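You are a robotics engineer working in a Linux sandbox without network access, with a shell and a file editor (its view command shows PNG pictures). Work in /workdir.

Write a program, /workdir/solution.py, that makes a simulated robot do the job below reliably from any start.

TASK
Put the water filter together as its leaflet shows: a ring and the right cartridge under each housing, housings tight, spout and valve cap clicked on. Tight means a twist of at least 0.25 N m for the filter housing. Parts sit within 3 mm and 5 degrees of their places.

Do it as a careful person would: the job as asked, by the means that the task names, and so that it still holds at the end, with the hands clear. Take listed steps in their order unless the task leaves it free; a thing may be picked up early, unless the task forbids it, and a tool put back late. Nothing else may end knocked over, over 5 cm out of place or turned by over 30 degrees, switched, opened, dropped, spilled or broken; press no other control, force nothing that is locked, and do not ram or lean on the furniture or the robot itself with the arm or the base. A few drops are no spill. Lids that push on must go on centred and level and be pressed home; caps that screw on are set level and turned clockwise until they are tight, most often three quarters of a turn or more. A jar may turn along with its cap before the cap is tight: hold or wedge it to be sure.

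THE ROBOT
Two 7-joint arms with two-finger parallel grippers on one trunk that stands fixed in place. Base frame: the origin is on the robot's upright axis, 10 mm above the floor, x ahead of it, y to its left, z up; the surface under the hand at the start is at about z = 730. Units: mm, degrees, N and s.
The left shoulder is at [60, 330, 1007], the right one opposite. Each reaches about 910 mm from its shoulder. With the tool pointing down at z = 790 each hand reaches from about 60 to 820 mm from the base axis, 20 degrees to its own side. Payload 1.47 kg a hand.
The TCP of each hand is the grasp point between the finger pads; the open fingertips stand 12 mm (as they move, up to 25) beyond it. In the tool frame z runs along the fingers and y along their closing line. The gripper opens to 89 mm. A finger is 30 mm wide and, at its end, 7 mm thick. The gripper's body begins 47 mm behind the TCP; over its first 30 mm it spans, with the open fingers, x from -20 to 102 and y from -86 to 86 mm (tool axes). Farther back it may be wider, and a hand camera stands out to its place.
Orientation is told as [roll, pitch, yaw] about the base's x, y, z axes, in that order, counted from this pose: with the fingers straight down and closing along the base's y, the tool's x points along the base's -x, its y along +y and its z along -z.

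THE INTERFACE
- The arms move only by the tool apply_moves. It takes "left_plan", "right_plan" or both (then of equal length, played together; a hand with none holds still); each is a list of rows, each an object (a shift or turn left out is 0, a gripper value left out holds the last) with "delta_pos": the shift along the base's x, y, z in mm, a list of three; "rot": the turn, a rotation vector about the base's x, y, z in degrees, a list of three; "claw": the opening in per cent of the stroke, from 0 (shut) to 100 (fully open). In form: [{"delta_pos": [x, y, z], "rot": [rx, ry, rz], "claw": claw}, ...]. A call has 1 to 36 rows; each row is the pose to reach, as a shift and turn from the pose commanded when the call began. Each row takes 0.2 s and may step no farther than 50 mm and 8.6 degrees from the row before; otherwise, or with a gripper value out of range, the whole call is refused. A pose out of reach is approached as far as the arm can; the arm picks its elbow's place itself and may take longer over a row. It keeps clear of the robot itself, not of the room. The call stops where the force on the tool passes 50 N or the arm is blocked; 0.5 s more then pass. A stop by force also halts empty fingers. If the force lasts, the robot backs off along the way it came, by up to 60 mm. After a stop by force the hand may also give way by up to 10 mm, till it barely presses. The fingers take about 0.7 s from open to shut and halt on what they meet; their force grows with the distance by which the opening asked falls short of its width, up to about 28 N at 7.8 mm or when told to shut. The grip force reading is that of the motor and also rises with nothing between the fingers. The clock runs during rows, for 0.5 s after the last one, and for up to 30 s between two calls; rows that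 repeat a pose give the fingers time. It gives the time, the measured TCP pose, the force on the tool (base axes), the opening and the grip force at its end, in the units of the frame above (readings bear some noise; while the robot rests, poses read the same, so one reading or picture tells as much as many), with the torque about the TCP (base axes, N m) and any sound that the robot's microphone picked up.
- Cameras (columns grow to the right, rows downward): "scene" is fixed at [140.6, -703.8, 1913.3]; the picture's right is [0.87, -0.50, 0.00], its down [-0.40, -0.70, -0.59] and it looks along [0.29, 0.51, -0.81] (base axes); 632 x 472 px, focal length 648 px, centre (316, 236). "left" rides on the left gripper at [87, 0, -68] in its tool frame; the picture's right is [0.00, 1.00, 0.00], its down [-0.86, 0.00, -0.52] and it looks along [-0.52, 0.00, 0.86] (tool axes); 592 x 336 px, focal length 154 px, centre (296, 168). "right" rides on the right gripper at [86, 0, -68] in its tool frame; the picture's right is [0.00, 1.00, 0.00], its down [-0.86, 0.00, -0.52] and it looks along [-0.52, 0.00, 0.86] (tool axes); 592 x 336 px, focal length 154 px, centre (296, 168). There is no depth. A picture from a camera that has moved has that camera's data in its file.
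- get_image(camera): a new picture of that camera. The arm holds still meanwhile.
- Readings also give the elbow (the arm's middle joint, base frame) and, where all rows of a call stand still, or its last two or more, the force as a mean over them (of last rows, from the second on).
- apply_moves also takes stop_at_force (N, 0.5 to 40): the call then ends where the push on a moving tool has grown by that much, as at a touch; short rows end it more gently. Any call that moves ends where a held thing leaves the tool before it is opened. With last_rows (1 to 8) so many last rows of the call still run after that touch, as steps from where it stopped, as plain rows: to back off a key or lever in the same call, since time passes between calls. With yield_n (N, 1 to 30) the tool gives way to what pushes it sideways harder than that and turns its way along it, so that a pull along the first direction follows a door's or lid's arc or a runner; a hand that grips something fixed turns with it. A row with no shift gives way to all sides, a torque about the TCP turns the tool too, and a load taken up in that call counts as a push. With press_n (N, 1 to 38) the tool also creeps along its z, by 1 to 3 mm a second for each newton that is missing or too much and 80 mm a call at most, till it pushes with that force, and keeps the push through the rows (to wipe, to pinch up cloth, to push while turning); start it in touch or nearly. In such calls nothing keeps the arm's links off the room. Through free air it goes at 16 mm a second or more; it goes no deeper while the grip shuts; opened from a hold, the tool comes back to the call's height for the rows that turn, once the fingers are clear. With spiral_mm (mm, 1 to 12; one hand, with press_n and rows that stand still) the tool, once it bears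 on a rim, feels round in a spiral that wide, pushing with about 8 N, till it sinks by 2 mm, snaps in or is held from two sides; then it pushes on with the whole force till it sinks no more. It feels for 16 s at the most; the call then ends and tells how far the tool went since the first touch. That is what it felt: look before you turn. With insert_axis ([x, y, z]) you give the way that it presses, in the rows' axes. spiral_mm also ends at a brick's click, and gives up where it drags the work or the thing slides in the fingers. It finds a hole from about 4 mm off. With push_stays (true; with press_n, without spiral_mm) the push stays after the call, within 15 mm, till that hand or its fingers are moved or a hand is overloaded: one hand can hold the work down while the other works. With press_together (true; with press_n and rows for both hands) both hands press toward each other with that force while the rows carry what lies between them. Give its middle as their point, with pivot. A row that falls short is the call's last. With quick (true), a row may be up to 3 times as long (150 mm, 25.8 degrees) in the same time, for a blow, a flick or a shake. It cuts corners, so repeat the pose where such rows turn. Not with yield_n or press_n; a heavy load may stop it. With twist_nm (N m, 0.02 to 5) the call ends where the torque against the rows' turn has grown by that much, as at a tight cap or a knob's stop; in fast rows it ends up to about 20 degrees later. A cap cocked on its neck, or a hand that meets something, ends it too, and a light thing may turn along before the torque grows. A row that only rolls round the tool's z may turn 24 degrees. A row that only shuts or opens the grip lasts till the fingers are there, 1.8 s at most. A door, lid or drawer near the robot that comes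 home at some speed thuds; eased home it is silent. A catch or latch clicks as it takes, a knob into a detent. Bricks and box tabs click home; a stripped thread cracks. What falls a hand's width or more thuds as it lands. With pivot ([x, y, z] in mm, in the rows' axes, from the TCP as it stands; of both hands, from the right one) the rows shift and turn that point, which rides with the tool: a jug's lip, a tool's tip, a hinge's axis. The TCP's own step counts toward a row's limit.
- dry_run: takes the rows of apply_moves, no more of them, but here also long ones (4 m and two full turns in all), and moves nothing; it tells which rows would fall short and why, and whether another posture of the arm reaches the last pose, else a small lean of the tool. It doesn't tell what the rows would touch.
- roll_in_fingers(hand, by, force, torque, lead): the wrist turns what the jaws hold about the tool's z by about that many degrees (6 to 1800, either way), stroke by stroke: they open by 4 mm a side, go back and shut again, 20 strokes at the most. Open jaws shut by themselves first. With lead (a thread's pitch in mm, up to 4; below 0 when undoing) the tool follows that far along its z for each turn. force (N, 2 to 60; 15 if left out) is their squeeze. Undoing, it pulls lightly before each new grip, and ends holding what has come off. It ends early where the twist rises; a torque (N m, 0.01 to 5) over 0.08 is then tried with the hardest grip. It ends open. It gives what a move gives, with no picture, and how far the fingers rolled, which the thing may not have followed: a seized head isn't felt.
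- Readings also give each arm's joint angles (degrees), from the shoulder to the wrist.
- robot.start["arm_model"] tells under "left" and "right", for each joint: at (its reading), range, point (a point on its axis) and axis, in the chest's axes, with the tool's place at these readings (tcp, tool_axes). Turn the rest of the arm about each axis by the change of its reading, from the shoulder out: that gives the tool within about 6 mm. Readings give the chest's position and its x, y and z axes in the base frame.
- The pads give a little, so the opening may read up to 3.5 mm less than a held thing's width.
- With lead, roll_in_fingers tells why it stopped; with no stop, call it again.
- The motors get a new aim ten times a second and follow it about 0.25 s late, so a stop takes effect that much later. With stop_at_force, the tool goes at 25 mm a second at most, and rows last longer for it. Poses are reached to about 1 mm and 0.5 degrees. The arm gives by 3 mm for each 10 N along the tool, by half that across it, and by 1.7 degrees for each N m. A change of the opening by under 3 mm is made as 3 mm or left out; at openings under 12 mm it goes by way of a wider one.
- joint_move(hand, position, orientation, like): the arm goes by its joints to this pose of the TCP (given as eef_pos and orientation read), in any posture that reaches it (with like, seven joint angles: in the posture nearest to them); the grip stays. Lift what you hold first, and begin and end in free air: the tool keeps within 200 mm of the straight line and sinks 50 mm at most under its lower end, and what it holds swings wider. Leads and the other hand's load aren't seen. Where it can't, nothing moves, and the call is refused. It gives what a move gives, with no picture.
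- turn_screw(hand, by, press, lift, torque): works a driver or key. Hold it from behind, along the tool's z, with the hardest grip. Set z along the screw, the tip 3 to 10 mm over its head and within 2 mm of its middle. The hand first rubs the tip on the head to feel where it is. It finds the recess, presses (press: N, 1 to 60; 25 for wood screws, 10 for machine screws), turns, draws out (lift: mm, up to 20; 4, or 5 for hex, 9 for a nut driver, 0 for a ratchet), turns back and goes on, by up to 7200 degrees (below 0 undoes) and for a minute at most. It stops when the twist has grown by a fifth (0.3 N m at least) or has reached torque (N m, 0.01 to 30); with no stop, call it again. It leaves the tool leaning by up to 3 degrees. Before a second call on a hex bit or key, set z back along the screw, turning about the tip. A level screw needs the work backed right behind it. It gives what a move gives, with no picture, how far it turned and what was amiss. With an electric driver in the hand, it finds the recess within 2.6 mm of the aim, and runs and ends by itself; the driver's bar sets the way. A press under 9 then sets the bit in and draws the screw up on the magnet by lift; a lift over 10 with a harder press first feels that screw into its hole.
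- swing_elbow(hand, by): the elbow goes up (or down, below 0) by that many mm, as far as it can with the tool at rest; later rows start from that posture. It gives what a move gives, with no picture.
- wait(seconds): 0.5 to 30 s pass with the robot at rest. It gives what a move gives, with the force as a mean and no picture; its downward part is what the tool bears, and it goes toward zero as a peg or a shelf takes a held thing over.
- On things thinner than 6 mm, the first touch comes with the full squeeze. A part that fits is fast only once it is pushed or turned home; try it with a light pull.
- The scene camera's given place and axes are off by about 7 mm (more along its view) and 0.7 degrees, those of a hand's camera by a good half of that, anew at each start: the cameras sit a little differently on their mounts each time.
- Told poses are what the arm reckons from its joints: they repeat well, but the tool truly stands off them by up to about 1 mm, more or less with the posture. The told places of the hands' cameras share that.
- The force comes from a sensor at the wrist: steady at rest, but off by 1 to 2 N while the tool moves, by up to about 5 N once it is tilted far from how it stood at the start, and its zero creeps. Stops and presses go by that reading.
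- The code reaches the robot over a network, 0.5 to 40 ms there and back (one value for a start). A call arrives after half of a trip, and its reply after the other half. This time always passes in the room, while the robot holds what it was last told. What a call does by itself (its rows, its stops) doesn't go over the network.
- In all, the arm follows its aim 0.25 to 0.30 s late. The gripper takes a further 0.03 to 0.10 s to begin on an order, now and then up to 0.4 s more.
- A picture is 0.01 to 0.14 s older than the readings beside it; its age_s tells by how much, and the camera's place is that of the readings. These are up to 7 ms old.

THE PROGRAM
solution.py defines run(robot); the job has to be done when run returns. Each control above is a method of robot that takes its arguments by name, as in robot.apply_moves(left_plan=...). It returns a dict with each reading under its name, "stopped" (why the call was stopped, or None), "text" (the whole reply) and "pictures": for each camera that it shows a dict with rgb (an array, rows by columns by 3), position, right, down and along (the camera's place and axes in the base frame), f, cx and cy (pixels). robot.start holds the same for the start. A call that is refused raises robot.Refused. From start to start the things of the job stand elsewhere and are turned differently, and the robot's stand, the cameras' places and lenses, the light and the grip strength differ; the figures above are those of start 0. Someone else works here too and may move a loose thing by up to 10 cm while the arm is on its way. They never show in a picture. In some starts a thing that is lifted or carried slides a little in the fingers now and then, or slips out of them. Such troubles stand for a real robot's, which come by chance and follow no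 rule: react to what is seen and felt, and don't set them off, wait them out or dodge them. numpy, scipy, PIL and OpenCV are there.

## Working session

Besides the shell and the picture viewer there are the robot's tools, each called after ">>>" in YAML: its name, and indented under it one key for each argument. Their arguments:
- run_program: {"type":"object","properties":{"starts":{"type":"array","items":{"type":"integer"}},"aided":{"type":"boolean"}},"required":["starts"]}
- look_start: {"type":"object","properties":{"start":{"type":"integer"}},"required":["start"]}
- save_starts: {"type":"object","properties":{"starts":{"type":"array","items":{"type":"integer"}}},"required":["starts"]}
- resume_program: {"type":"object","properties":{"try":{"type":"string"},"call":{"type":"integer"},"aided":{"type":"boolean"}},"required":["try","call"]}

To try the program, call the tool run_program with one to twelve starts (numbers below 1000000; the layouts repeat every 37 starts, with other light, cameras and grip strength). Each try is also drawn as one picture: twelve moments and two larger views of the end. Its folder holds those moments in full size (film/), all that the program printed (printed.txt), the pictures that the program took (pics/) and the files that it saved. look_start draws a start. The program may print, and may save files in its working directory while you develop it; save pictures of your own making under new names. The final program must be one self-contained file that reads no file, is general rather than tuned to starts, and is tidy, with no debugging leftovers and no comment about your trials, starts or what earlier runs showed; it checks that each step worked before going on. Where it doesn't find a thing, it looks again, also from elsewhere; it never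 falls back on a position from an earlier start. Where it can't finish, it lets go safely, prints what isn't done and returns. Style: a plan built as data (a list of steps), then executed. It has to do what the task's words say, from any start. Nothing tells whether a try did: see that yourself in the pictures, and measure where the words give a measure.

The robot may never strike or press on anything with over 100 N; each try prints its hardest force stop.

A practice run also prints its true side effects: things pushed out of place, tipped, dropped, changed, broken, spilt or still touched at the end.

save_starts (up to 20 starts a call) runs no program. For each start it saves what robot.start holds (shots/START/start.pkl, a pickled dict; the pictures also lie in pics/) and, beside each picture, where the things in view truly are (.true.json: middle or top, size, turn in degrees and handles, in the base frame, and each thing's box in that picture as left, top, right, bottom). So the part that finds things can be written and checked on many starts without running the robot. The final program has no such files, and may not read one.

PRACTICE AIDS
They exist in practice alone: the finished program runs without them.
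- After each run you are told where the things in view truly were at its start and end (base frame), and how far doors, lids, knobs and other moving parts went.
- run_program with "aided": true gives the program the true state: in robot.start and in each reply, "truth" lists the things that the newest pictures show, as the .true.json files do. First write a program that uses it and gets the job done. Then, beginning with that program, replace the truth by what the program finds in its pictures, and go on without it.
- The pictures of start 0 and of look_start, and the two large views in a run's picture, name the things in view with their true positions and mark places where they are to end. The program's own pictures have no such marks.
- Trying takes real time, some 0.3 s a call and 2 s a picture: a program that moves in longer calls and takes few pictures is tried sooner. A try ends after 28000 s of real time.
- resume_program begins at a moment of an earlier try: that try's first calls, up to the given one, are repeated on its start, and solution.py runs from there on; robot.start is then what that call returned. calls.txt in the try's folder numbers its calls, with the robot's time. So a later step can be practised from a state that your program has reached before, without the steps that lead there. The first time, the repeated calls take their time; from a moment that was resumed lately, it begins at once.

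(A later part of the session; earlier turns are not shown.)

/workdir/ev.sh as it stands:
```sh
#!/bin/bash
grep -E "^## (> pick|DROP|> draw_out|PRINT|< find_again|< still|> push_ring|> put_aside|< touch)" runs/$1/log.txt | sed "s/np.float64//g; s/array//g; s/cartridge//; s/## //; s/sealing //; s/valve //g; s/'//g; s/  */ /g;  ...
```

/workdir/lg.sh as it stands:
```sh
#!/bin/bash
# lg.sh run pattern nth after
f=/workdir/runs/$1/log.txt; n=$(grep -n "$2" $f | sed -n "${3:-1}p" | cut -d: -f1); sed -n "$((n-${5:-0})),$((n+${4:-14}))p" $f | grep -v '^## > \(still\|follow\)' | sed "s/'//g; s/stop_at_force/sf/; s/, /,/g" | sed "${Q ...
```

>>> run_program:
  starts: [135,136,137,138,139,140,141,142,143,144,145,147]

```text
start 135: the program ran to its end; ended at 675 s after 288 calls; force stops 0; side effects: none; picture: runs/034_start135/film.png
truly, at the start (base frame, mm): filter base middle [519.0, 16.0, 762.0], turned -163.0 degrees; cotton cartridge middle [508.0, 277.0, 788.0], turned 18.0 degrees; carbon cartridge middle [592.0, 312.0, 788.0], turned -47.0 degrees; ceramic cartridge middle [351.0, 258.0, 788.0], turned -87.0 degrees; sealing ring middle [474.0, -241.0, 752.0], turned -87.0 degrees; sealing ring middle [564.0, -237.0, 752.0], turned -87.0 degrees; sealing ring middle [654.0, -233.0, 752.0], turned -87.0 degrees; filter housing middle [382.0, 345.0, 790.0], turned -80.0 degrees; filter housing middle [490.0, 350.0, 769.0], turned 65.0 degrees; filter housing middle [559.0, 375.0, 790.0], turned -80.0 degrees; swan-neck spout middle [620.0, -320.0, 819.0], turned -177.0 degrees; valve cap middle [457.0, -309.0, 751.0], turned 138.0 degrees; cartridge board middle [477.0, 320.0, 738.0], turned -80.0 degrees; seal board middle [566.0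, -277.0, 748.0], turned -87.0 degrees
truly, at the end (base frame, mm): filter base middle [518.0, 17.0, 762.0], turned -163.0 degrees; cotton cartridge middle [631.0, 52.0, 812.0], turned 33.0 degrees; carbon cartridge middle [550.0, 27.0, 812.0], turned -47.0 degrees; ceramic cartridge middle [469.0, 2.0, 812.0], turned -72.0 degrees; sealing ring middle [550.0, 27.0, 768.0], turned -85.0 degrees; sealing ring middle [631.0, 52.0, 768.0], turned -90.0 degrees; sealing ring middle [468.0, 3.0, 768.0], turned -73.0 degrees; filter housing middle [631.0, 52.0, 818.0], turned -113.0 degrees; filter housing middle [469.0, 2.0, 818.0], turned 3.0 degrees; filter housing middle [550.0, 27.0, 818.0], turned -117.0 degrees; swan-neck spout middle [363.0, -58.0, 844.0], turned -163.0 degrees; valve cap middle [382.0, 3.0, 778.0], turned -179.0 degrees; cartridge board middle [477.0, 320.0, 738.0], turned -80.0 degrees; peg middle [529.0, 643.0, 775.0], turned -80.0 degrees; thumb nut middle [548.0, 592.0, 749.0], turned -80.0 degrees; seal board middle [565.0, -277.0, 748.0], turned -87.0 degrees

start 136: the program ran to its end; ended at 632 s after 267 calls; force stops 0; side effects: none; picture: runs/034_start136/film.png
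truly, at the start (base frame, mm): filter base middle [543.0, -188.0, 774.0], turned 143.0 degrees; cotton cartridge middle [609.0, 70.0, 800.0], turned 71.0 degrees; carbon cartridge middle [680.0, 56.0, 800.0], turned -99.0 degrees; ceramic cartridge middle [483.0, 107.0, 800.0], turned -16.0 degrees; sealing ring middle [412.0, -436.0, 764.0], turned -102.0 degrees; sealing ring middle [500.0, -455.0, 764.0], turned -102.0 degrees; sealing ring middle [588.0, -473.0, 764.0], turned -102.0 degrees; filter housing middle [514.0, 167.0, 802.0], turned -99.0 degrees; filter housing middle [603.0, 154.0, 802.0], turned -99.0 degrees; filter housing middle [692.0, 140.0, 802.0], turned -99.0 degrees; swan-neck spout middle [534.0, -549.0, 832.0], turned 168.0 degrees; valve cap middle [346.0, -548.0, 764.0], turned -34.0 degrees; seal board middle [491.0, -494.0, 760.0], turned -102.0 degrees; cartridge board middle [597.0, 114.0, 750.0], turned -99.0 degrees; filter leaflet middle [875.0, -218.0, 879.0], turned -87.0 degrees
truly, at the end (base frame, mm): filter base middle [542.0, -189.0, 774.0], turned 143.0 degrees; cotton cartridge middle [636.0, -260.0, 824.0], turned 27.0 degrees; carbon cartridge middle [569.0, -209.0, 824.0], turned -174.0 degrees; ceramic cartridge middle [501.0, -158.0, 824.0], turned -46.0 degrees; sealing ring middle [500.0, -158.0, 780.0], turned -61.0 degrees; filter housing middle [636.0, -261.0, 830.0], turned -154.0 degrees; filter housing middle [569.0, -209.0, 830.0], turned -136.0 degrees; filter housing middle [501.0, -158.0, 830.0], turned -137.0 degrees; swan-neck spout middle [390.0, -107.0, 856.0], turned 143.0 degrees; valve cap middle [451.0, -87.0, 791.0], turned 70.0 degrees; seal board middle [491.0, -494.0, 760.0], turned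 -102.0 degrees

start 137: the program ran to its end; ended at 452 s after 206 calls; force stops 0; side effects: none; picture: runs/034_start137/film.png
truly, at the start (base frame, mm): filter base middle [466.0, 139.0, 759.0], turned -29.0 degrees; cotton cartridge middle [447.0, 352.0, 785.0], turned -83.0 degrees; carbon cartridge middle [536.0, 364.0, 785.0], turned -83.0 degrees; ceramic cartridge middle [343.0, 334.0, 785.0], turned 42.0 degrees; sealing ring middle [413.0, -161.0, 749.0], turned -83.0 degrees; sealing ring middle [502.0, -150.0, 749.0], turned -83.0 degrees; sealing ring middle [592.0, -139.0, 749.0], turned -83.0 degrees; filter housing middle [347.0, 426.0, 787.0], turned -83.0 degrees; filter housing middle [436.0, 437.0, 787.0], turned -83.0 degrees; filter housing middle [526.0, 448.0, 787.0], turned -83.0 degrees; swan-neck spout middle [565.0, -228.0, 817.0], turned -173.0 degrees; valve cap middle [429.0, -308.0, 741.0], turned -81.0 degrees; cartridge board middle [441.0, 397.0, 735.0], turned -83.0 degrees; thumb nut middle [520.0, 664.0, 747.0], turned -83.0 degrees; slotted hanger middle [644.0, 597.0, 755.0], turned 7.0 degrees; peg middle [503.0, 716.0, 772.0], turned -83.0 degrees
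truly, at the end (base frame, mm): filter base middle [466.0, 139.0, 759.0], turned -29.0 degrees; cotton cartridge middle [447.0, 352.0, 785.0], turned -83.0 degrees; carbon cartridge middle [536.0, 364.0, 785.0], turned -83.0 degrees; ceramic cartridge middle [343.0, 334.0, 785.0], turned 42.0 degrees; sealing ring middle [760.0, 111.0, 733.0], turned 140.0 degrees; sealing ring middle [678.0, 123.0, 733.0], turned 48.0 degrees; sealing ring middle [592.0, -139.0, 749.0], turned -83.0 degrees; filter housing middle [347.0, 426.0, 787.0], turned -83.0 degrees; filter housing middle [436.0, 437.0, 787.0], turned -83.0 degrees; filter housing middle [526.0, 448.0, 787.0], turned -83.0 degrees; swan-neck spout middle [565.0, -228.0, 817.0], turned -173.0 degrees; valve cap middle [429.0, -308.0, 741.0], turned -81.0 degrees; cartridge board middle [441.0, 397.0, 735.0], turned -83.0 degrees; seal board middle [507.0, -190.0, 745.0], turned -83.0 degrees; slotted hanger middle [644.0, 597.0, 755.0], turned 7.0 degrees
ring on collar 1: the part has slipped out
ring on collar 1: the base is not where it was
ring on collar 1: the base is not where it was
ring on collar 1: the base is not where it was
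ring on collar 1: the base is not where it was
not done: ring on collar 1; ring on collar 2; ring on collar 3; cotton cartridge on spigot 1; carbon cartridge on spigot 2; ceramic cartridge on spigot 3; housing 1 screwed tight; housing 2 screwed tight; housing 3 screwed tight; valve cap clicked on; spout clicked on

start 138: the program ran to its end; ended at 798 s after 339 calls; force stops 0; side effects: none; picture: runs/034_start138/film.png
truly, at the start (base frame, mm): filter base middle [603.0, -230.0, 768.0], turned -90.0 degrees; cotton cartridge middle [632.0, 11.0, 794.0], turned -100.0 degrees; carbon cartridge middle [735.0, 9.0, 794.0], turned 93.0 degrees; ceramic cartridge middle [506.0, 36.0, 794.0], turned -28.0 degrees; sealing ring middle [474.0, -496.0, 758.0], turned -102.0 degrees; sealing ring middle [562.0, -514.0, 758.0], turned -102.0 degrees; sealing ring middle [651.0, -532.0, 758.0], turned -102.0 degrees; filter housing middle [527.0, 116.0, 775.0], turned -133.0 degrees; filter housing middle [620.0, 100.0, 776.0], turned 2.0 degrees; filter housing middle [736.0, 78.0, 796.0], turned -100.0 degrees; swan-neck spout middle [597.0, -608.0, 826.0], turned 168.0 degrees; valve cap middle [368.0, -604.0, 750.0], turned -150.0 degrees
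truly, at the end (base frame, mm): filter base middle [602.0, -230.0, 768.0], turned -90.0 degrees; cotton cartridge middle [603.0, -110.0, 818.0], turned -116.0 degrees; carbon cartridge middle [602.0, -196.0, 818.0], turned -12.0 degrees; ceramic cartridge middle [602.0, -280.0, 818.0], turned -42.0 degrees; sealing ring middle [602.0, -281.0, 774.0], turned -21.0 degrees; sealing ring middle [602.0, -195.0, 774.0], turned -70.0 degrees; filter housing middle [602.0, -196.0, 824.0], turned 71.0 degrees; filter housing middle [602.0, -281.0, 824.0], turned -108.0 degrees; filter housing middle [602.0, -111.0, 824.0], turned -122.0 degrees; swan-neck spout middle [627.0, -400.0, 851.0], turned -91.0 degrees; valve cap middle [575.0, -363.0, 785.0], turned -105.0 degrees; seal board middle [554.0, -553.0, 754.0], turned -101.0 degrees
housing 1 screwed tight: the housing has moved
housing 3 screwed tight: the housing has moved

start 139: the program ran to its end; ended at 750 s after 313 calls; force stops 0; side effects: none; picture: runs/034_start139/film.png
truly, at the start (base frame, mm): filter base middle [553.0, 19.0, 764.0], turned 127.0 degrees; cotton cartridge middle [495.0, 241.0, 790.0], turned 148.0 degrees; carbon cartridge middle [608.0, 261.0, 790.0], turned -90.0 degrees; ceramic cartridge middle [360.0, 227.0, 782.0], turned -167.0 degrees; sealing ring middle [437.0, -253.0, 754.0], turned -89.0 degrees; sealing ring middle [527.0, -251.0, 754.0], turned -89.0 degrees; sealing ring middle [617.0, -249.0, 754.0], turned -89.0 degrees; filter housing middle [428.0, 344.0, 792.0], turned -90.0 degrees; filter housing middle [520.0, 322.0, 771.0], turned 147.0 degrees; filter housing middle [608.0, 346.0, 792.0], turned -90.0 degrees; swan-neck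 spout middle [582.0, -335.0, 821.0], turned -179.0 degrees; valve cap middle [402.0, -315.0, 753.0], turned -144.0 degrees; seal board middle [528.0, -291.0, 750.0], turned -89.0 degrees; cartridge board middle [518.0, 305.0, 740.0], turned -90.0 degrees
truly, at the end (base frame, mm): filter base middle [551.0, 20.0, 764.0], turned 127.0 degrees; cotton cartridge middle [622.0, -76.0, 814.0], turned 58.0 degrees; carbon cartridge middle [572.0, -7.0, 814.0], turned -75.0 degrees; ceramic cartridge middle [520.0, 60.0, 814.0], turned 177.0 degrees; sealing ring middle [520.0, 61.0, 770.0], turned -10.0 degrees; filter housing middle [571.0, -8.0, 820.0], turned -127.0 degrees; filter housing middle [521.0, 60.0, 820.0], turned 51.0 degrees; filter housing middle [622.0, -76.0, 820.0], turned -160.0 degrees; swan-neck spout middle [429.0, 140.0, 846.0], turned 127.0 degrees; valve cap middle [492.0, 143.0, 780.0], turned 24.0 degrees; cartridge board middle [518.0, 305.0, 740.0], turned -90.0 degrees; seal board middle [527.0, -291.0, 750.0], turned -89.0 degrees; peg middle [616.0, 611.0, 777.0], turned -89.0 degrees; thumb nut middle [627.0, 557.0, 751.0], turned -89.0 degrees; peg middle [678.0, 612.0, 777.0], turned -89.0 degrees; thumb nut middle [697.0, 558.0, 751.0], turned -89.0 degrees
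housing 1 screwed tight: the housing has moved

start 140: the program ran to its end; ended at 685 s after 316 calls; force stops 0; side effects: none; picture: runs/034_start140/film.png
truly, at the start (base frame, mm): filter base middle [540.0, 3.0, 761.0], turned -53.0 degrees; cotton cartridge middle [542.0, 235.0, 787.0], turned -21.0 degrees; carbon cartridge middle [634.0, 262.0, 787.0], turned -85.0 degrees; ceramic cartridge middle [375.0, 237.0, 779.0], turned -128.0 degrees; sealing ring middle [506.0, -253.0, 751.0], turned -93.0 degrees; sealing ring middle [596.0, -257.0, 751.0], turned -93.0 degrees; sealing ring middle [686.0, -262.0, 751.0], turned -93.0 degrees; filter housing middle [403.0, 328.0, 768.0], turned -81.0 degrees; filter housing middle [537.0, 338.0, 789.0], turned -85.0 degrees; filter housing middle [627.0, 346.0, 789.0], turned -85.0 degrees; swan-neck spout middle [644.0, -345.0, 819.0], turned 177.0 degrees; valve cap middle [443.0, -373.0, 748.0], turned -42.0 degrees; cartridge board middle [541.0, 299.0, 737.0], turned -85.0 degrees; seal board middle [594.0, -297.0, 747.0], turned -93.0 degrees
truly, at the end (base frame, mm): filter base middle [539.0, 4.0, 761.0], turned -53.0 degrees; cotton cartridge middle [467.0, 99.0, 811.0], turned -34.0 degrees; carbon cartridge middle [518.0, 31.0, 811.0], turned -70.0 degrees; ceramic cartridge middle [570.0, -36.0, 811.0], turned -138.0 degrees; sealing ring middle [467.0, 100.0, 767.0], turned -34.0 degrees; filter housing middle [570.0, -36.0, 817.0], turned 52.0 degrees; filter housing middle [467.0, 99.0, 817.0], turned -124.0 degrees; filter housing middle [519.0, 31.0, 817.0], turned -122.0 degrees; swan-neck spout middle [662.0, -116.0, 843.0], turned -53.0 degrees; valve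 cap middle [599.0, -118.0, 778.0], turned -87.0 degrees; cartridge board middle [541.0, 299.0, 737.0], turned -85.0 degrees; seal board middle [594.0, -297.0, 747.0], turned -93.0 degrees; peg middle [617.0, 617.0, 774.0], turned -85.0 degrees; thumb nut middle [632.0, 564.0, 748.0], turned -85.0 degrees; peg middle [680.0, 622.0, 774.0], turned -85.0 degrees

start 141: the program ran to its end; ended at 463 s after 210 calls; force stops 0; side effects: wf seal1 on the floor; picture: runs/034_start141/film.png
truly, at the start (base frame, mm): filter base middle [530.0, -58.0, 777.0], turned -33.0 degrees; cotton cartridge middle [572.0, 244.0, 803.0], turned -90.0 degrees; carbon cartridge middle [644.0, 250.0, 803.0], turned 140.0 degrees; ceramic cartridge middle [477.0, 224.0, 803.0], turned 146.0 degrees; sealing ring middle [513.0, -300.0, 767.0], turned -93.0 degrees; sealing ring middle [602.0, -305.0, 767.0], turned -93.0 degrees; sealing ring middle [692.0, -309.0, 767.0], turned -93.0 degrees; filter housing middle [457.0, 327.0, 785.0], turned 106.0 degrees; filter housing middle [571.0, 329.0, 805.0], turned -90.0 degrees; filter housing middle [661.0, 329.0, 805.0], turned -90.0 degrees; swan-neck spout middle [651.0, -392.0, 835.0], turned 177.0 degrees; valve cap middle [420.0, -393.0, 759.0], turned -44.0 degrees; cartridge board middle [571.0, 289.0, 753.0], turned -90.0 degrees
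truly, at the end (base frame, mm): filter base middle [530.0, -58.0, 777.0], turned -33.0 degrees; cotton cartridge middle [572.0, 244.0, 803.0], turned -90.0 degrees; carbon cartridge middle [644.0, 250.0, 803.0], turned 140.0 degrees; ceramic cartridge middle [477.0, 224.0, 803.0], turned 146.0 degrees; sealing ring middle [501.0, -39.0, 783.0], turned -53.0 degrees; sealing ring middle [432.0, 7.0, 783.0], turned -56.0 degrees; filter housing middle [457.0, 327.0, 785.0], turned 106.0 degrees; filter housing middle [571.0, 329.0, 805.0], turned -90.0 degrees; filter housing middle [661.0, 329.0, 805.0], turned -90.0 degrees; swan-neck spout middle [651.0, -392.0, 835.0], turned 177.0 degrees; valve cap middle [420.0, -393.0, 759.0], turned -44.0 degrees; seal board middle [600.0, -345.0, 763.0], turned -93.0 degrees; cartridge board middle [571.0, 289.0, 753.0], turned -90.0 degrees; peg middle [666.0, 594.0, 790.0], turned -88.0 degrees
ring on collar 3: the part has slipped out
ring on collar 3: the sealing ring is not where it was
ring on collar 3: the sealing ring is not where it was
ring on collar 3: the sealing ring is not where it was
ring on collar 3: the sealing ring is not where it was
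ring on collar 3: the sealing ring is not where it was
ring on collar 3: no sealing ring can be taken
not done: ring on collar 3; cotton cartridge on spigot 1; carbon cartridge on spigot 2; ceramic cartridge on spigot 3; housing 1 screwed tight; housing 2 screwed tight; housing 3 screwed tight; valve cap clicked on; spout clicked on

start 142: the program ran to its end; ended at 635 s after 258 calls; force stops 0; side effects: none; picture: runs/034_start142/film.png
truly, at the start (base frame, mm): filter base middle [457.0, -89.0, 766.0], turned -129.0 degrees; cotton cartridge middle [545.0, 153.0, 792.0], turned -97.0 degrees; carbon cartridge middle [634.0, 143.0, 792.0], turned -97.0 degrees; ceramic cartridge middle [469.0, 155.0, 792.0], turned 125.0 degrees; sealing ring middle [395.0, -369.0, 756.0], turned -96.0 degrees; sealing ring middle [484.0, -379.0, 756.0], turned -96.0 degrees; sealing ring middle [574.0, -389.0, 756.0], turned -96.0 degrees; filter housing middle [465.0, 248.0, 794.0], turned -97.0 degrees; filter housing middle [554.0, 238.0, 794.0], turned -97.0 degrees; filter housing middle [644.0, 227.0, 794.0], turned -97.0 degrees; swan-neck spout middle [527.0, -469.0, 823.0], turned 174.0 degrees; valve cap middle [341.0, -451.0, 755.0], turned -166.0 degrees; cartridge board middle [550.0, 198.0, 742.0], turned -97.0 degrees; slotted hanger middle [804.0, 334.0, 762.0], turned -8.0 degrees; thumb nut middle [701.0, 431.0, 753.0], turned -98.0 degrees; peg middle [699.0, 486.0, 779.0], turned -98.0 degrees
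truly, at the end (base frame, mm): filter base middle [456.0, -87.0, 766.0], turned -129.0 degrees; cotton cartridge middle [532.0, 4.0, 816.0], turned -112.0 degrees; carbon cartridge middle [478.0, -62.0, 816.0], turned -127.0 degrees; ceramic cartridge middle [424.0, -127.0, 816.0], turned 80.0 degrees; sealing ring middle [425.0, -127.0, 772.0], turned -52.0 degrees; sealing ring middle [479.0, -62.0, 772.0], turned -113.0 degrees; filter housing middle [532.0, 5.0, 822.0], turned -125.0 degrees; filter housing middle [478.0, -61.0, 822.0], turned -97.0 degrees; filter housing middle [424.0, -127.0, 822.0], turned -165.0 degrees; swan-neck spout middle [368.0, -235.0, 848.0], turned -130.0 degrees; valve cap middle [351.0, -174.0, 782.0], turned -77.0 degrees; seal board middle [480.0, -419.0, 752.0], turned -96.0 degrees; peg middle [699.0, 486.0, 779.0], turned -98.0 degrees; cartridge board middle [550.0, 198.0, 742.0], turned -97.0 degrees; thumb nut middle [701.0, 431.0, 753.0], turned -98.0 degrees

start 143: the program ran to its end; ended at 1325 s after 678 calls; force stops 0; side effects: none; picture: runs/034_start143/film.png
truly, at the start (base frame, mm): filter base middle [571.0, 108.0, 768.0], turned -78.0 degrees; cotton cartridge middle [514.0, 370.0, 794.0], turned 10.0 degrees; carbon cartridge middle [588.0, 383.0, 794.0], turned 95.0 degrees; ceramic cartridge middle [442.0, 348.0, 794.0], turned -80.0 degrees; sealing ring middle [545.0, -159.0, 758.0], turned -82.0 degrees; sealing ring middle [634.0, -147.0, 758.0], turned -82.0 degrees; sealing ring middle [723.0, -135.0, 758.0], turned -82.0 degrees; filter housing middle [403.0, 426.0, 775.0], turned -64.0 degrees; filter housing middle [516.0, 448.0, 796.0], turned -80.0 degrees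; filter housing middle [605.0, 464.0, 796.0], turned -80.0 degrees; swan-neck spout middle [697.0, -224.0, 825.0], turned -172.0 degrees; valve cap middle [486.0, -225.0, 749.0], turned -90.0 degrees; cartridge board middle [523.0, 408.0, 744.0], turned -80.0 degrees; seal board middle [639.0, -187.0, 754.0], turned -82.0 degrees; thumb nut middle [591.0, 681.0, 755.0], turned -80.0 degrees
truly, at the end (base frame, mm): filter base middle [568.0, 108.0, 768.0], turned -79.0 degrees; cotton cartridge middle [545.0, 225.0, 818.0], turned -51.0 degrees; carbon cartridge middle [562.0, 142.0, 818.0], turned 139.0 degrees; ceramic cartridge middle [578.0, 59.0, 818.0], turned -67.0 degrees; sealing ring middle [545.0, 225.0, 774.0], turned -86.0 degrees; sealing ring middle [561.0, 141.0, 774.0], turned -70.0 degrees; sealing ring middle [578.0, 58.0, 774.0], turned -94.0 degrees; filter housing middle [578.0, 58.0, 824.0], turned -93.0 degrees; filter housing middle [545.0, 225.0, 824.0], turned -118.0 degrees; filter housing middle [562.0, 141.0, 824.0], turned -132.0 degrees; swan-neck spout middle [627.0, -53.0, 850.0], turned -79.0 degrees; valve cap middle [569.0, -28.0, 784.0], turned -55.0 degrees; cartridge board middle [523.0, 408.0, 744.0], turned -80.0 degrees
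ring on collar 1: the sealing ring has slipped out
ring on collar 2: the part has slipped out
housing 3 screwed tight: the part has slipped out
spout clicked on: the part has slipped out
spout clicked on: the spout does not go onto its seat

start 144: the program ran to its end; ended at 627 s after 255 calls; force stops 0; side effects: none; picture: runs/034_start144/film.png
truly, at the start (base frame, mm): filter base middle [482.0, -25.0, 763.0], turned -59.0 degrees; cotton cartridge middle [528.0, 210.0, 789.0], turned -99.0 degrees; carbon cartridge middle [606.0, 183.0, 789.0], turned 130.0 degrees; ceramic cartridge middle [352.0, 298.0, 781.0], turned 61.0 degrees; sealing ring middle [379.0, -316.0, 753.0], turned -102.0 degrees; sealing ring middle [467.0, -336.0, 753.0], turned -102.0 degrees; sealing ring middle [555.0, -355.0, 753.0], turned -102.0 degrees; filter housing middle [454.0, 309.0, 791.0], turned -99.0 degrees; filter housing middle [542.0, 294.0, 791.0], turned -99.0 degrees; filter housing middle [631.0, 279.0, 791.0], turned -99.0 degrees; swan-neck spout middle [500.0, -430.0, 820.0], turned 168.0 degrees; valve cap middle [289.0, -306.0, 744.0], turned -113.0 degrees; seal board middle [459.0, -375.0, 749.0], turned -102.0 degrees; cartridge board middle [536.0, 255.0, 739.0], turned -99.0 degrees; filter leaflet middle [808.0, -45.0, 867.0], turned -94.0 degrees
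truly, at the end (base frame, mm): filter base middle [480.0, -24.0, 763.0], turned -59.0 degrees; cotton cartridge middle [420.0, 78.0, 813.0], turned -69.0 degrees; carbon cartridge middle [463.0, 4.0, 813.0], turned 131.0 degrees; ceramic cartridge middle [507.0, -69.0, 813.0], turned 16.0 degrees; sealing ring middle [507.0, -69.0, 769.0], turned -87.0 degrees; sealing ring middle [462.0, 5.0, 769.0], turned -13.0 degrees; sealing ring middle [420.0, 78.0, 769.0], turned 19.0 degrees; filter housing middle [420.0, 78.0, 819.0], turned -138.0 degrees; filter housing middle [463.0, 5.0, 819.0], turned -147.0 degrees; filter housing middle [507.0, -68.0, 819.0], turned -153.0 degrees; swan-neck spout middle [590.0, -157.0, 845.0], turned -59.0 degrees; valve cap middle [527.0, -153.0, 779.0], turned -158.0 degrees; seal board middle [459.0, -375.0, 749.0], turned -102.0 degrees; cartridge board middle [536.0, 255.0, 739.0], turned -100.0 degrees; peg middle [669.0, 537.0, 776.0], turned -97.0 degrees; thumb nut middle [672.0, 482.0, 750.0], turned -97.0 degrees

start 145: the program ran to its end; ended at 725 s after 325 calls; force stops 0; side effects: none; picture: runs/034_start145/film.png
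truly, at the start (base frame, mm): filter base middle [532.0, 8.0, 773.0], turned 24.0 degrees; cotton cartridge middle [473.0, 327.0, 799.0], turned -78.0 degrees; carbon cartridge middle [539.0, 339.0, 799.0], turned 139.0 degrees; ceramic cartridge middle [290.0, 346.0, 791.0], turned -105.0 degrees; sealing ring middle [510.0, -232.0, 763.0], turned -73.0 degrees; sealing ring middle [596.0, -206.0, 763.0], turned -73.0 degrees; sealing ring middle [682.0, -179.0, 763.0], turned -73.0 degrees; filter housing middle [368.0, 392.0, 801.0], turned -78.0 degrees; filter housing middle [456.0, 410.0, 801.0], turned -78.0 degrees; filter housing middle [544.0, 428.0, 801.0], turned -78.0 degrees; swan-neck spout middle [672.0, -272.0, 831.0], turned -163.0 degrees; valve cap middle [496.0, -331.0, 762.0], turned 61.0 degrees; cartridge board middle [464.0, 371.0, 749.0], turned -78.0 degrees; seal board middle [608.0, -244.0, 759.0], turned -73.0 degrees; thumb nut middle [525.0, 645.0, 760.0], turned -78.0 degrees; slotted hanger middle [654.0, 589.0, 769.0], turned 12.0 degrees
truly, at the end (base frame, mm): filter base middle [527.0, 15.0, 773.0], turned 24.0 degrees; cotton cartridge middle [419.0, -34.0, 823.0], turned -91.0 degrees; carbon cartridge middle [496.0, 1.0, 823.0], turned 64.0 degrees; ceramic cartridge middle [574.0, 36.0, 823.0], turned -136.0 degrees; sealing ring middle [497.0, 1.0, 779.0], turned -43.0 degrees; sealing ring middle [574.0, 36.0, 779.0], turned -40.0 degrees; filter housing middle [497.0, 1.0, 829.0], turned -133.0 degrees; filter housing middle [574.0, 36.0, 829.0], turned -143.0 degrees; filter housing middle [419.0, -34.0, 829.0], turned -142.0 degrees; swan-neck spout middle [671.0, 109.0, 855.0], turned 25.0 degrees; valve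 cap middle [660.0, 47.0, 790.0], turned 179.0 degrees; cartridge board middle [464.0, 371.0, 749.0], turned -78.0 degrees; thumb nut middle [525.0, 645.0, 760.0], turned -78.0 degrees; peg middle [504.0, 695.0, 786.0], turned -78.0 degrees; peg middle [565.0, 708.0, 786.0], turned -78.0 degrees; thumb nut middle [593.0, 659.0, 760.0], turned -78.0 degrees

start 147: the program ran to its end; ended at 670 s after 307 calls; force stops 0; side effects: none; picture: runs/034_start147/film.png
truly, at the start (base frame, mm): filter base middle [521.0, -33.0, 767.0], turned 26.0 degrees; cotton cartridge middle [541.0, 198.0, 793.0], turned 85.0 degrees; carbon cartridge middle [657.0, 181.0, 793.0], turned -97.0 degrees; ceramic cartridge middle [461.0, 216.0, 793.0], turned -126.0 degrees; sealing ring middle [437.0, -303.0, 757.0], turned -102.0 degrees; sealing ring middle [525.0, -322.0, 757.0], turned -102.0 degrees; sealing ring middle [613.0, -340.0, 757.0], turned -102.0 degrees; filter housing middle [489.0, 287.0, 795.0], turned -97.0 degrees; filter housing middle [578.0, 277.0, 795.0], turned -97.0 degrees; filter housing middle [667.0, 266.0, 795.0], turned -97.0 degrees; swan-neck spout middle [559.0, -415.0, 825.0], turned 168.0 degrees; valve cap middle [328.0, -387.0, 749.0], turned 38.0 degrees; seal board middle [517.0, -361.0, 753.0], turned -102.0 degrees; cartridge board middle [573.0, 237.0, 743.0], turned -97.0 degrees; filter leaflet middle [870.0, -25.0, 872.0], turned -87.0 degrees
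truly, at the end (base frame, mm): filter base middle [520.0, -31.0, 767.0], turned 25.0 degrees; cotton cartridge middle [413.0, -82.0, 817.0], turned 145.0 degrees; carbon cartridge middle [489.0, -45.0, 817.0], turned -82.0 degrees; ceramic cartridge middle [565.0, -10.0, 817.0], turned 173.0 degrees; sealing ring middle [566.0, -10.0, 773.0], turned -28.0 degrees; filter housing middle [412.0, -82.0, 823.0], turned -150.0 degrees; filter housing middle [489.0, -46.0, 823.0], turned -112.0 degrees; filter housing middle [566.0, -10.0, 823.0], turned -119.0 degrees; swan-neck spout middle [663.0, 64.0, 849.0], turned 24.0 degrees; valve cap middle [652.0, 2.0, 784.0], turned -8.0 degrees; seal board middle [514.0, -359.0, 753.0], turned -102.0 degrees; cartridge board middle [573.0, 237.0, 743.0], turned -97.0 degrees; peg middle [715.0, 532.0, 780.0], turned -97.0 degrees; thumb nut middle [718.0, 477.0, 755.0], turned -97.0 degrees
```

```bash
cd /workdir && W=150 ./ev.sh 034_start137 | head -30; W=150 ./ev.sh 034_start141 | head -12;  W=200 ./lg.sh 034_start141 'slipped out' 1 3 12
```

```text
> pick ring [ 503 -150 748] ease 10.1 left lean 0/0 roll 0/76 goal [713 134 779]
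< still (True, 0.97, )
!! the part has slipped out
> pick ring [ 414 -161 748 ] ease 9.2 left lean 0/0 roll 7/75 goal [731 140 779]
< still (True, 0.97, )
!! the base is not where it was
> put_aside 
< find (([678, 122, 731]), 1.00, )
> pick ring [600 188 731] ease 10.2 left lean 28/28 roll -114/97 goal [768 160 779]
< still (True, 0.93, )
!! the base is not where it was
> put_aside 
< find (([640, 271, 731]), 1.00, )
> pick ring [640 270 731] ease 10.6 left lean 28/28 roll 119/66 goal [800 174 779]
< still (True, 0.94, )
!! the base is not where it was
> put_aside 
< find (([641, 189 , 731]), 1.00, )
> pick ring [641 188 731] ease 10.4 left lean 28/28 roll -111/41 goal [844 169 779]
< still (True, 0.93, )
!! the base is not where it was
> put_aside 
< find (([760, 110, 731]), 1.00, )
!! ring on collar 1; ring on collar 2; ring on collar 3; cotton on spigot 1; carbon cartridge on spigot 2; ceramic cartridge on spigot 3; housing 1 sc
> pick ring [ 693 -309 767] ease 9.7 right lean 0/0 roll -4/-0 goal [430 7.9 798]
< still (True, 0.97, )
!! ring on collar 1
> pick ring [ 513 -300 767] ease 10.4 right lean 0/0 roll -1/14 goal [502 -38.8 798]
< still (True, 0.97, )
!! ring on collar 2
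> pick ring [ 603 -304 767] ease 10.3 right lean 0/0 roll -5/-13 goal [573 -85.5 798]
< still (True, 0.97, )
!! the part has slipped out
!! the ring is not where it was
!! the ring is not where it was
< find (([501, -38.3, 791]), 0.55, )
79 t151 r 13  -> [602.8,-280.4,814.1] [0.0,0.0,179.9] F[-0.2,-0.1,0.0] Tz0.0 g45.2/0.0 
80 pic right #22
## < still_there (True,0.97,)
81 t152 r 2  -> [603.4,-281.9,800.4] [0.0,0.0,179.9] F[0.0,-0.1,0.3] Tz0.0 g20.3/0.1 
82 t154 r 9 {sf: 3.0} -> [603.3,-281.0,790.7] [0.0,0.0,179.9] F[-0.2,0.2,0.4] Tz0.0 g20.3/0.0 ["STOP 9 (right hand): force
83 t155 r 2  -> [603.4,-280.9,790.7] [0.0,0.0,179.9] F[-0.2,0.2,0.4] Tz0.0 g20.3/0.1 
84 t156 r 1  -> [603.5,-280.9,792.1] [0.0,0.0,179.9] F[-0.1,-0.1,0.9] Tz0.0 g8.4/28.3 
85 t158 r 7 {sf: 7.0} -> [603.8,-281.1,819.1] [0.0,0.0,179.9] F[-0.4,0.1,-0.2] Tz-0.01 g8.4/28.1 
## < pick (([-0.4,23.8,26.6]),([  0. ,  0. ,-57.3]))
## > insert 
86 t160 r 10  -> [570.4,-83.8,860.5] [0.4,-0.1,-166.4] F[0.0,-0.5,-0.2] Tz-0.01 g0.0/20.8 [heard: thud,STOP 8 (right hand): the held thing left the tool; the commanded pose is now the measured one]
## PRINT ring on collar 3: the part has slipped out
87 t162 r 6  -> [570.3,-83.8,900.5] [0.3,0.0,-166.4] F[-0.1,-0.1,0.1] Tz0.0 g0.0/20.6 [heard: thud,thud]
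## > overview 
88 t165 r 12  -> [470.3,-129.7,1040.0] [-0.1,30.9,-169.9] F[-0.3,0.2,-0.5] Tz-0.02 g88.7/0.0 
```

View /workdir/runs/034_start137/film.png

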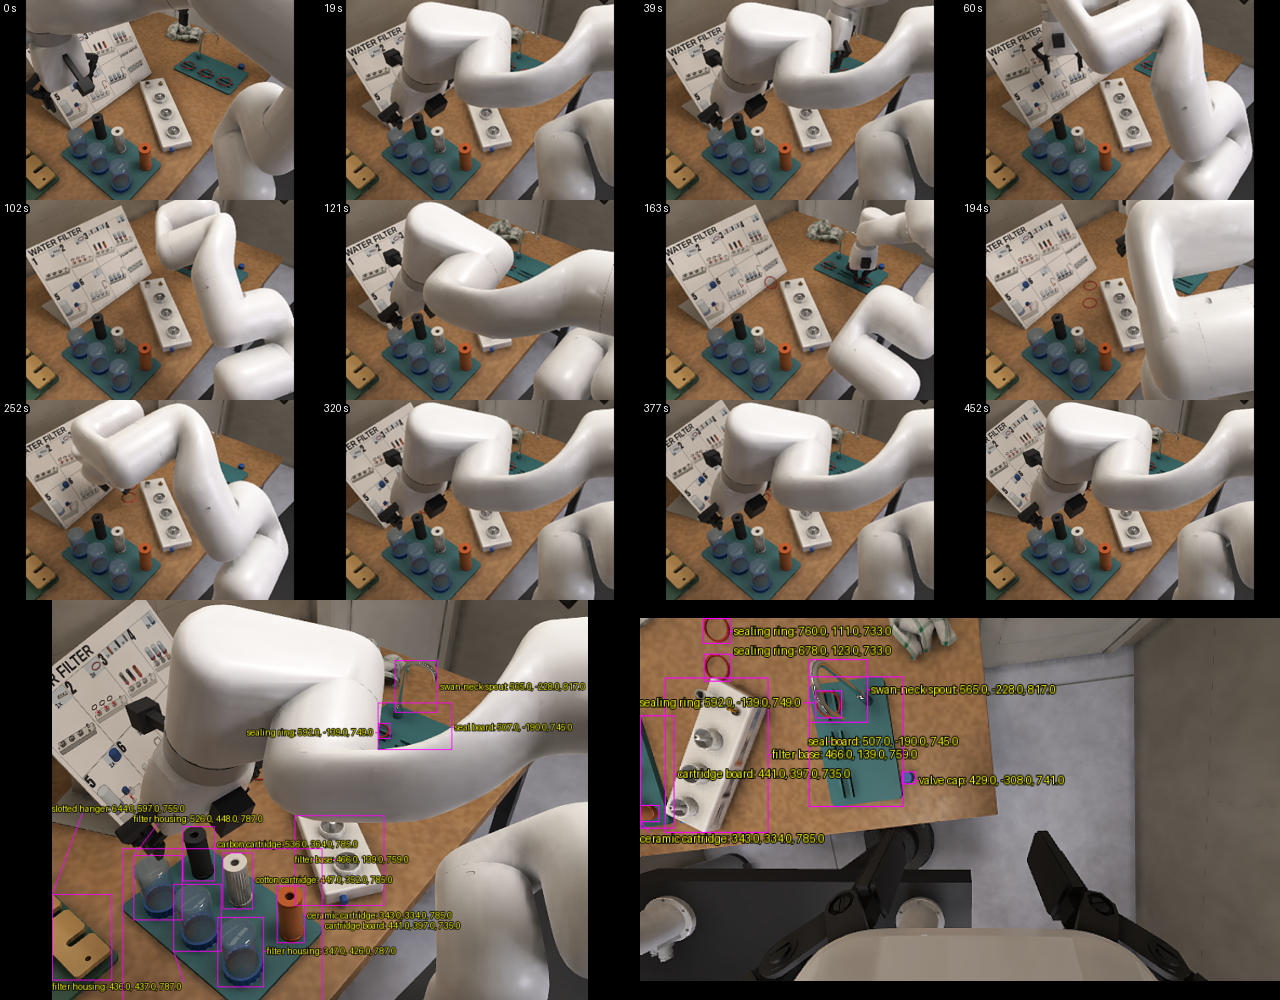

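```bash
cd /workdir && cat src/30_view.py
```

```text
# ---------------------------------------------------------------- pictures

WOOD = np.array([136.0, 100.0, 67.0], np.float32)   # pictures are balanced to give the bench this colour


def bench_colour(rgb):
    pixels = cv2.blur(rgb, (5, 5))[::3, ::3].reshape(-1, 3)
    hues, wood = np.log(pixels / pixels[:, 1:2]), WOOD
    for width in (0.2, 0.14, 0.1, 0.1):
        bench = abs(hues - np.log(wood / wood[1])).max(1) < width
        if bench.sum() > 150:
            wood = np.median(pixels[bench], axis=0)
    return wood


def ridges(image):
    """1 along the narrow, bright lines of an image."""
    height = cv2.morphologyEx(image, cv2.MORPH_TOPHAT, np.ones((13, 13)))
    return ramp(height - 0.4 * cv2.dilate(height, np.ones((7, 7))), 0.03, 0.09)


# Membership (0 to 1) of each colour, from u = log(R/G), v = log(B/G) and the level against the bench.
COLOURS = {
    "wood": lambda u, v, level: ramp(abs(u - 0.31), 0.17, 0.11) * ramp(abs(v + 0.40), 0.21, 0.14)
    * ramp(level, 1.7, 1.5),
    "teal": lambda u, v, level: ramp(u, -0.05, -0.25) * ramp(abs(v - 0.02), 0.22, 0.12),
    "white": lambda u, v, level: ramp(np.hypot(u - 0.05, v + 0.06), 0.27, 0.17) * ramp(level, 0.5, 0.8),
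    "black": lambda u, v, level: ramp(np.hypot(u, v), 0.36, 0.24) * ramp(level, 0.85, 0.6),
    "orange": lambda u, v, level: ramp(u, 0.40, 0.50) * ramp(v + 0.25 * u, 0.0, -0.12),
    "red": lambda u, v, level: np.maximum(ramp(u + 2 * np.minimum(v, 0), 0.02, 0.25),
                                          ridges(np.maximum(u + v, -0.09)) * ramp(u, 0.1, 0.2)),
    "blue": lambda u, v, level: ramp(v + 0.2 * u, 0.12, 0.28) * ramp(v - u, 0.1, 0.25) * ramp(level, 0.08, 0.16),
    "tint": lambda u, v, level: ramp(v + 0.45 * u, -0.15, -0.06) * ramp(level, 0.25, 0.45)
    * ramp(v - u + 0.25 * ramp(level, 1.6, 1.3), -0.12, 0.03),
    "coolness": lambda u, v, level: ramp(v + 0.45 * u, -0.5, 0.5),
    "shade": lambda u, v, level: ramp(level * np.exp(v), 0.0, 2.0),
    "grey": lambda u, v, level: ramp(np.hypot(u - 0.08, v + 0.08), 0.32, 0.2),
    "hollow": lambda u, v, level: ramp(cv2.morphologyEx(np.log(level) + v, cv2.MORPH_BLACKHAT, np.ones((27, 27))),
                                       0.1, 0.5),
}
COLOURS["chrome"] = COLOURS["grey"]


class View:
    """A hand camera's picture, with the state of the hand when it was taken."""

    def __init__(self, arm, picture):
        self.arm, self.tool, self.gap = arm, arm.frame, arm.gap
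        self.told = Frame(np.array(picture["position"], float),
                          np.array([picture["right"], picture["down"], picture["along"]], float).T)
        self.focal, self.centre = picture["f"], np.array([picture["cx"], picture["cy"]]) - 0.5
        self.rgb = picture["rgb"].astype(np.float32) + 4
        wood = bench_colour(self.rgb)
        arm.casts.append(wood / wood[1])
        self.rgb *= WOOD / (wood[1] * np.median(arm.casts, axis=0))
        self.layers = {"rgb": self.rgb, "open": self.unhidden()}

    def camera(self, mount=None):
        mount = self.arm.mount if mount is None else mount
        return self.told.carrying(Frame(mount[:3], rotation(mount[3:])))

    def project(self, points, mount=None):
        local = self.camera(mount).into(points)
        return local[..., :2] / np.maximum(local[..., 2:], 1.0) * self.focal + self.centre

    def unhidden(self):
        """1 where the hand itself is not in the picture."""
        mask = np.ones(self.rgb.shape[:2], np.uint8)
        for corners in self.project(self.tool.out(box_corners(hand_boxes(self.gap)[:9]))):
            cv2.fillConvexPoly(mask, cv2.convexHull(np.round(corners).astype(np.int32)), 0)
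        margin = 3 if self.arm.mount.any() else 21
        return cv2.erode(mask, np.ones((margin, margin), np.uint8)).astype(np.float32)

    def cover(self, parts):
        """Make the layer "bare": 1 where neither the hand nor any of these parts is in the picture."""
        mask = np.ones(self.rgb.shape[:2], np.uint8)
        for part in parts:
            points = part.frame.out(part.kind.surface)
            depth = self.camera().into(points)[:, 2].min()
            pixels = np.round(self.project(points)).astype(np.int32)
            if depth > 25 and part.kind.thin:
                cv2.polylines(mask, [pixels], part.kind is RING, 0, int(13 * self.focal / depth) + 1)
            elif depth > 25:
                cv2.fillConvexPoly(mask, cv2.convexHull(pixels), 0)
        self.layers["bare"] = self.layers["open"] * cv2.erode(mask, np.ones((3, 3), np.uint8))

    def layer(self, name):
        if name not in self.layers:
            red, green, blue = cv2.split(cv2.GaussianBlur(self.rgb, (0, 0), 0.7))
            self.layers[name] = COLOURS[name](np.log(red / green), np.log(blue / green), green / WOOD[1])
        return self.layers[name]

    def sample(self, name, pixels):
        """A layer's values at pixels of any array shape; 0 outside the picture."""
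        image, flat = self.layer(name), pixels.reshape(-1, 2)
        grid = np.resize(np.clip(flat, -9, 9999), (len(flat) // 512 + 1, 512, 2)).astype(np.float32)
        values = cv2.remap(image, grid, None, cv2.INTER_LINEAR).reshape(-1, *image.shape[2:])
        return values[:len(flat)].reshape(pixels.shape[:-1] + image.shape[2:])

    def stands_out(self, colour, inner, outer):
        """How far inner pixels have a colour that outer ones lack; clear plastic and chrome also show by contrast."""
        by_colour = self.sample(colour, inner) - 0.7 * self.sample(colour, outer)
        if colour == "tint":
            cooler = ramp(self.sample("coolness", inner) - self.sample("coolness", outer), 0.02, 0.1)
            return np.maximum(by_colour, 0.7 * cooler * (1 - self.sample("wood", inner)))
        if colour != "chrome":
            return by_colour
        inside, beside, beyond = (np.log(self.sample("rgb", p) + 12) for p in (inner, outer, 2 * outer - inner))
        opposite = np.roll(beside, beside.shape[1] // 2, axis=1)
        at_edge, *round_it = ramp(np.linalg.norm([inside, beyond, opposite] - beside, axis=-1), 0.06, 0.4)
        return np.maximum(at_edge - 0.9 * np.maximum(*round_it), -0.05) * (0.7 + 0.5 * by_colour) + 0.25 * by_colour


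def evidence(views, colour, points):
    """The mean membership of points in a colour, over the views that show them."""
    total = seen = 0.0
    for view in views:
        pixels = view.project(points)
        weight = view.sample("open", pixels)
        total, seen = total + weight * view.sample(colour, pixels), seen + weight
    return total / np.maximum(seen, 1.0)


def grid(xs, ys, z):
    return np.stack(np.broadcast_arrays(xs[:, None], ys[None, :], z), axis=-1).astype(float)


# ---------------------------------------------------------------- shapes
# outline(eyes) takes camera places (n, 3) in the shape's own frame.  It gives points on the
# silhouette (n, k, 3), their outward normals square to the line of sight, and which of them count.

def sight_normals(points, tangents, outward, eyes):
    normals = unit(np.cross(tangents, points - eyes[:, None]))
    return normals * np.sign((normals * outward).sum(-1, keepdims=True))


class Slab:
    """A flat block with rounded edges that stands on z = 0."""

    def __init__(self, colour, back, front, width, height, fillet):
        self.colour, self.height, self.fillet = colour, height, fillet
        self.middle, self.size = np.array([(back + front) / 2, 0, 0]), np.array([front - back, width])
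        xs, ys = np.arange(back + 14, front - 13, 8.0), np.arange(12 - width / 2, width / 2 - 11, 4.0)
        self.rim = np.array([(x, s * width / 2, 0) for s in (1, -1) for x in xs]
                            + [(x, y, 0) for x in (front, back) for y in ys])
        self.outward = np.repeat(toward(np.array([90.0, -90, 0, 180])), [len(xs)] * 2 + [len(ys)] * 2, 0)

    def outline(self, eyes):
        side_shows = ((eyes[:, None] - self.rim) * self.outward).sum(-1) > 0
        z = np.where(side_shows, self.fillet, self.height - self.fillet)
        core = self.rim - self.fillet * self.outward + z[..., None] * UP
        normals = sight_normals(core, np.cross(UP, self.outward), self.outward, eyes)
        return core + self.fillet * normals, normals, np.ones(z.shape, bool)

    def outside(self, points):
        """The level distance of points from the footprint; below 0 within it."""
        beyond = abs(points - self.middle)[..., :2] - self.size / 2
        return np.linalg.norm(np.maximum(beyond, 0), axis=-1) + np.minimum(beyond.max(-1), 0)


class Drum:
    """A cylinder about the z axis, whose upper edge may be rounded off by a bevel."""

    def __init__(self, colour, radius, low, high, ends=(-1, 1), bevel=0.0, weight=1.0):
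        self.colour, self.radius, self.low, self.high = colour, radius, low, high
        self.ends, self.bevel, self.weight = ends, bevel, weight

    def outline(self, eyes):
        radial, pieces = toward(np.arange(0, 360, 10.0)), []
        wall_shows = eyes @ radial.T > self.radius
        for end in self.ends:
            z, bevel = (self.high, self.bevel) if end > 0 else (self.low, 0.0)
            core = (self.radius - bevel) * radial + (z - bevel) * UP
            normals = sight_normals(core, np.cross(UP, radial), radial + end * UP, eyes)
            pieces.append((core + bevel * normals, normals, wall_shows != (end * (eyes[:, 2:] - z) > 0)))
        away = np.linalg.norm(eyes[:, :2], axis=1)
        spread = np.degrees(np.arccos(self.radius / np.maximum(away, self.radius)))
        heights = np.arange(self.low + 2, self.high - self.bevel - 1, 4.0)[:, None] * UP
        for side in (1, -1):
            normals = toward(bearing(eyes) + side * spread)[:, None] + 0 * heights
            counts = np.broadcast_to(away[:, None] > 1.5 * self.radius, normals.shape[:2])
            pieces.append((self.radius * normals + heights, normals, counts))
        return [np.concatenate(piece, axis=1) for piece in zip(*pieces)]

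    def distance(self, points):
        beyond = np.stack([np.linalg.norm(points[..., :2], axis=-1) - self.radius,
                           np.maximum(self.low - points[..., 2], points[..., 2] - self.high)], axis=-1)
        return np.linalg.norm(np.maximum(beyond, 0), axis=-1) + np.minimum(beyond.max(-1), 0)

    @cached_property
    def surface(self):
        heights = np.linspace(self.low, self.high, 2 + int(self.high - self.low) // 16)
        return np.concatenate([self.radius * toward(np.arange(0, 360, 30.0)) + z * UP for z in heights])


class Tube:
    """A round section along a curve."""

    def __init__(self, colour, radius, curve, weight=1.0):
        self.colour, self.radius, self.surface, self.weight = colour, radius, curve, weight
        self.tangents = unit(np.gradient(curve, axis=0))

    def outline(self, eyes):
        normals = unit(np.cross(self.tangents, self.surface - eyes[:, None]))
        normals = np.concatenate([normals, -normals], axis=1)
        points = np.tile(self.surface, (2, 1)) + self.radius * normals
        return points, normals, np.ones(normals.shape[:2], bool)

    def distance(self, points):
        return np.linalg.norm(points[..., None, :] - self.surface, axis=-1).min(-1) - self.radius


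class Bore:
    """The dark mouth of a hole on the z axis, which faces up (1) or down (-1)."""

    colour, weight = "hollow", 1.0

    def __init__(self, radius, z, facing):
        self.radius, self.facing, self.radial = radius, facing, toward(np.arange(0, 360, 15.0))
        self.rim = radius * self.radial + z * UP

    def outline(self, eyes):
        normals = sight_normals(self.rim, np.cross(UP, self.radial), self.radial, eyes)
        shows = self.facing * unit(eyes[:, None] - self.rim)[..., 2] > 0.35
        return np.broadcast_to(self.rim, normals.shape), normals, shows


class Shifted:
    """The outline of a shape that stands at another place."""

    def __init__(self, shape, at):
        self.shape, self.at, self.colour = shape, np.array(at), shape.colour

    def outline(self, eyes):
        points, normals, counts = self.shape.outline(eyes - self.at)
        return points + self.at, normals, counts


BASE = Slab("white", -130.0, 210.0, 100.0, 32.0, 4.0)    # its origin is under the middle spigot
BOARD = Slab("teal", -140.0, 140.0, 175.0, 8.0, 0.5)


# ---------------------------------------------------------------- fitting outlines to pictures

class Edges:
    """The edges that a view shows near a shape's expected outline."""

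    def __init__(self, view, shape, frame, reach):
        points, normals, counts = (a[0] for a in shape.outline(frame.into(view.camera().at)[None]))
        points, normals = points[counts], normals[counts]
        pixels = view.project(frame.out(points))
        across = unit((normals @ frame.axes.T @ view.camera().axes)[:, :2])
        scale = np.linalg.norm(view.project(frame.out(points + normals)) - pixels, axis=1)

        def along(name, offsets):
            return view.sample(name, pixels[:, None] + offsets[..., None] * across[:, None])

        offsets = np.arange(-reach, reach + 0.1, 0.5)[None]
        inner = (along(shape.colour, offsets - 1) + along(shape.colour, offsets - 2)) / 2
        if isinstance(shape, Slab):
            step = inner + (along("wood", offsets + 1.5) + along("wood", offsets + 3)) / 2 - 1
        else:
            step = inner - (along(shape.colour, offsets + 1) + along(shape.colour, offsets + 2)) / 2
        free = "bare" if isinstance(shape, Slab) and "bare" in view.layers else "open"
        step *= along(free, offsets - 2) * along(free, offsets + 2)
        best = np.argmax(step - 0.2 * abs(offsets) / reach, axis=1)
        found = offsets[0, best]
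        for _ in range(2):  # place the edge finely by unmixing the colours on its two sides
            rgb = along("rgb", found[:, None] + np.linspace(-2, 2, 9))
            contrast = rgb[:, :1] - rgb[:, -1:]
            share = ((rgb - rgb[:, -1:]) * contrast).sum(-1) / ((contrast ** 2).sum(-1) + 1e-3)
            found = found + np.clip(0.5 * (np.clip(share, 0, 1).sum(1) - 0.5) - 2, -1, 1)
        good = (step[np.arange(len(best)), best] > 0.45) & (scale > 0.3)
        self.view, self.points, self.across = view, points[good], across[good]
        self.target = (pixels * across).sum(1)[good] + found[good]
        self.expected = int(((view.sample(free, pixels) > 0.9) & (scale > 0.3)).sum())

    def errors(self, frame, mount=None):
        return (self.view.project(frame.out(self.points), mount) * self.across).sum(1) - self.target


def solve(errors, start, spread):
    """Robust least squares on pixel errors, with each unknown expected within its spread of 0."""
    def residuals(x):
        e = errors(x)
        return np.concatenate([np.sign(e) * np.sqrt(np.log1p((e / 0.6) ** 2)) * 0.6, x / spread])
    return least_squares(residuals, start, x_scale=np.minimum(spread, 1.0), max_nfev=12).x


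def find_slab(views, slab, table, xs, ys, yaws, avoid=(), within=np.inf):
    """The frame at which a slab's colour, with bare bench round it, fits the views best.

    It is not on a slab to avoid, and its middle is within that distance of the middle of the grid.
    """
    cell, cells = xs[1] - xs[0], grid(xs, ys, table + slab.height)
    inside, around = (evidence(views, c, cells).astype(np.float32) for c in (slab.colour, "wood"))
    for other in avoid:
        inside[slab.outside(other.into(cells)) < 20] = 0
    span = np.arange(-200, 201, cell)
    best = (-1.0, None)
    for yaw in yaws:
        beyond = slab.outside(grid(span, span, 0.0) @ rotation(UP * yaw) + slab.middle)
        masks = (beyond < 0, (beyond > 0) & (beyond < 22))
        score = sum(cv2.filter2D(image, -1, (mask / mask.sum()).astype(np.float32), borderType=cv2.BORDER_CONSTANT)
                    for image, mask in zip((inside, around), masks))
        score *= flat_distance(cells, cells.mean((0, 1))) < within
        i, j = np.unravel_index(score.argmax(), score.shape)
        if score[i, j] > best[0]:
            best = (score[i, j], Frame.upright([xs[i], ys[j], table] - rotation(UP * yaw) @ slab.middle, yaw))
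    return best[1] if best[0] > 0.85 else None


def reverse(slab, frame):
    return frame.carrying(Frame.upright(2 * slab.middle, 180.0))


def calibrate(arms, views, slabs):
    """Fit the cameras' mounts, the bench's height and the (slab, frame) pairs to all views at once."""
    def frames(x):
        return [frame.nudged([x[1 + 3 * i], x[2 + 3 * i], x[0], 0, 0, x[3 + 3 * i]])
                for i, (_, frame) in enumerate(slabs)]

    def mounts(x):
        return dict(zip(arms, x[1 + 3 * len(slabs):].reshape(-1, 6)))

    def errors(x):
        placed, mounted = frames(x), mounts(x)
        return np.concatenate([e.errors(placed[i], mounted[e.view.arm]) for i, e in edges])

    spread = np.array([30.0] + [30, 30, 10] * len(slabs) + [4, 4, 8, 0.6, 0.6, 0.6] * len(arms))
    x = np.zeros(len(spread))
    for reach in (14, 10, 6, 3, 2):
        edges = [(i, Edges(view, slabs[i][0], frame, reach)) for i, frame in enumerate(frames(x)) for view in views]
        x = solve(errors, x, spread)
        for arm, mount in mounts(x).items():
            arm.mount = mount
    for view in views:
        view.layers["open"] = view.unhidden()
    return frames(x), float(np.median(abs(errors(x))))
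```

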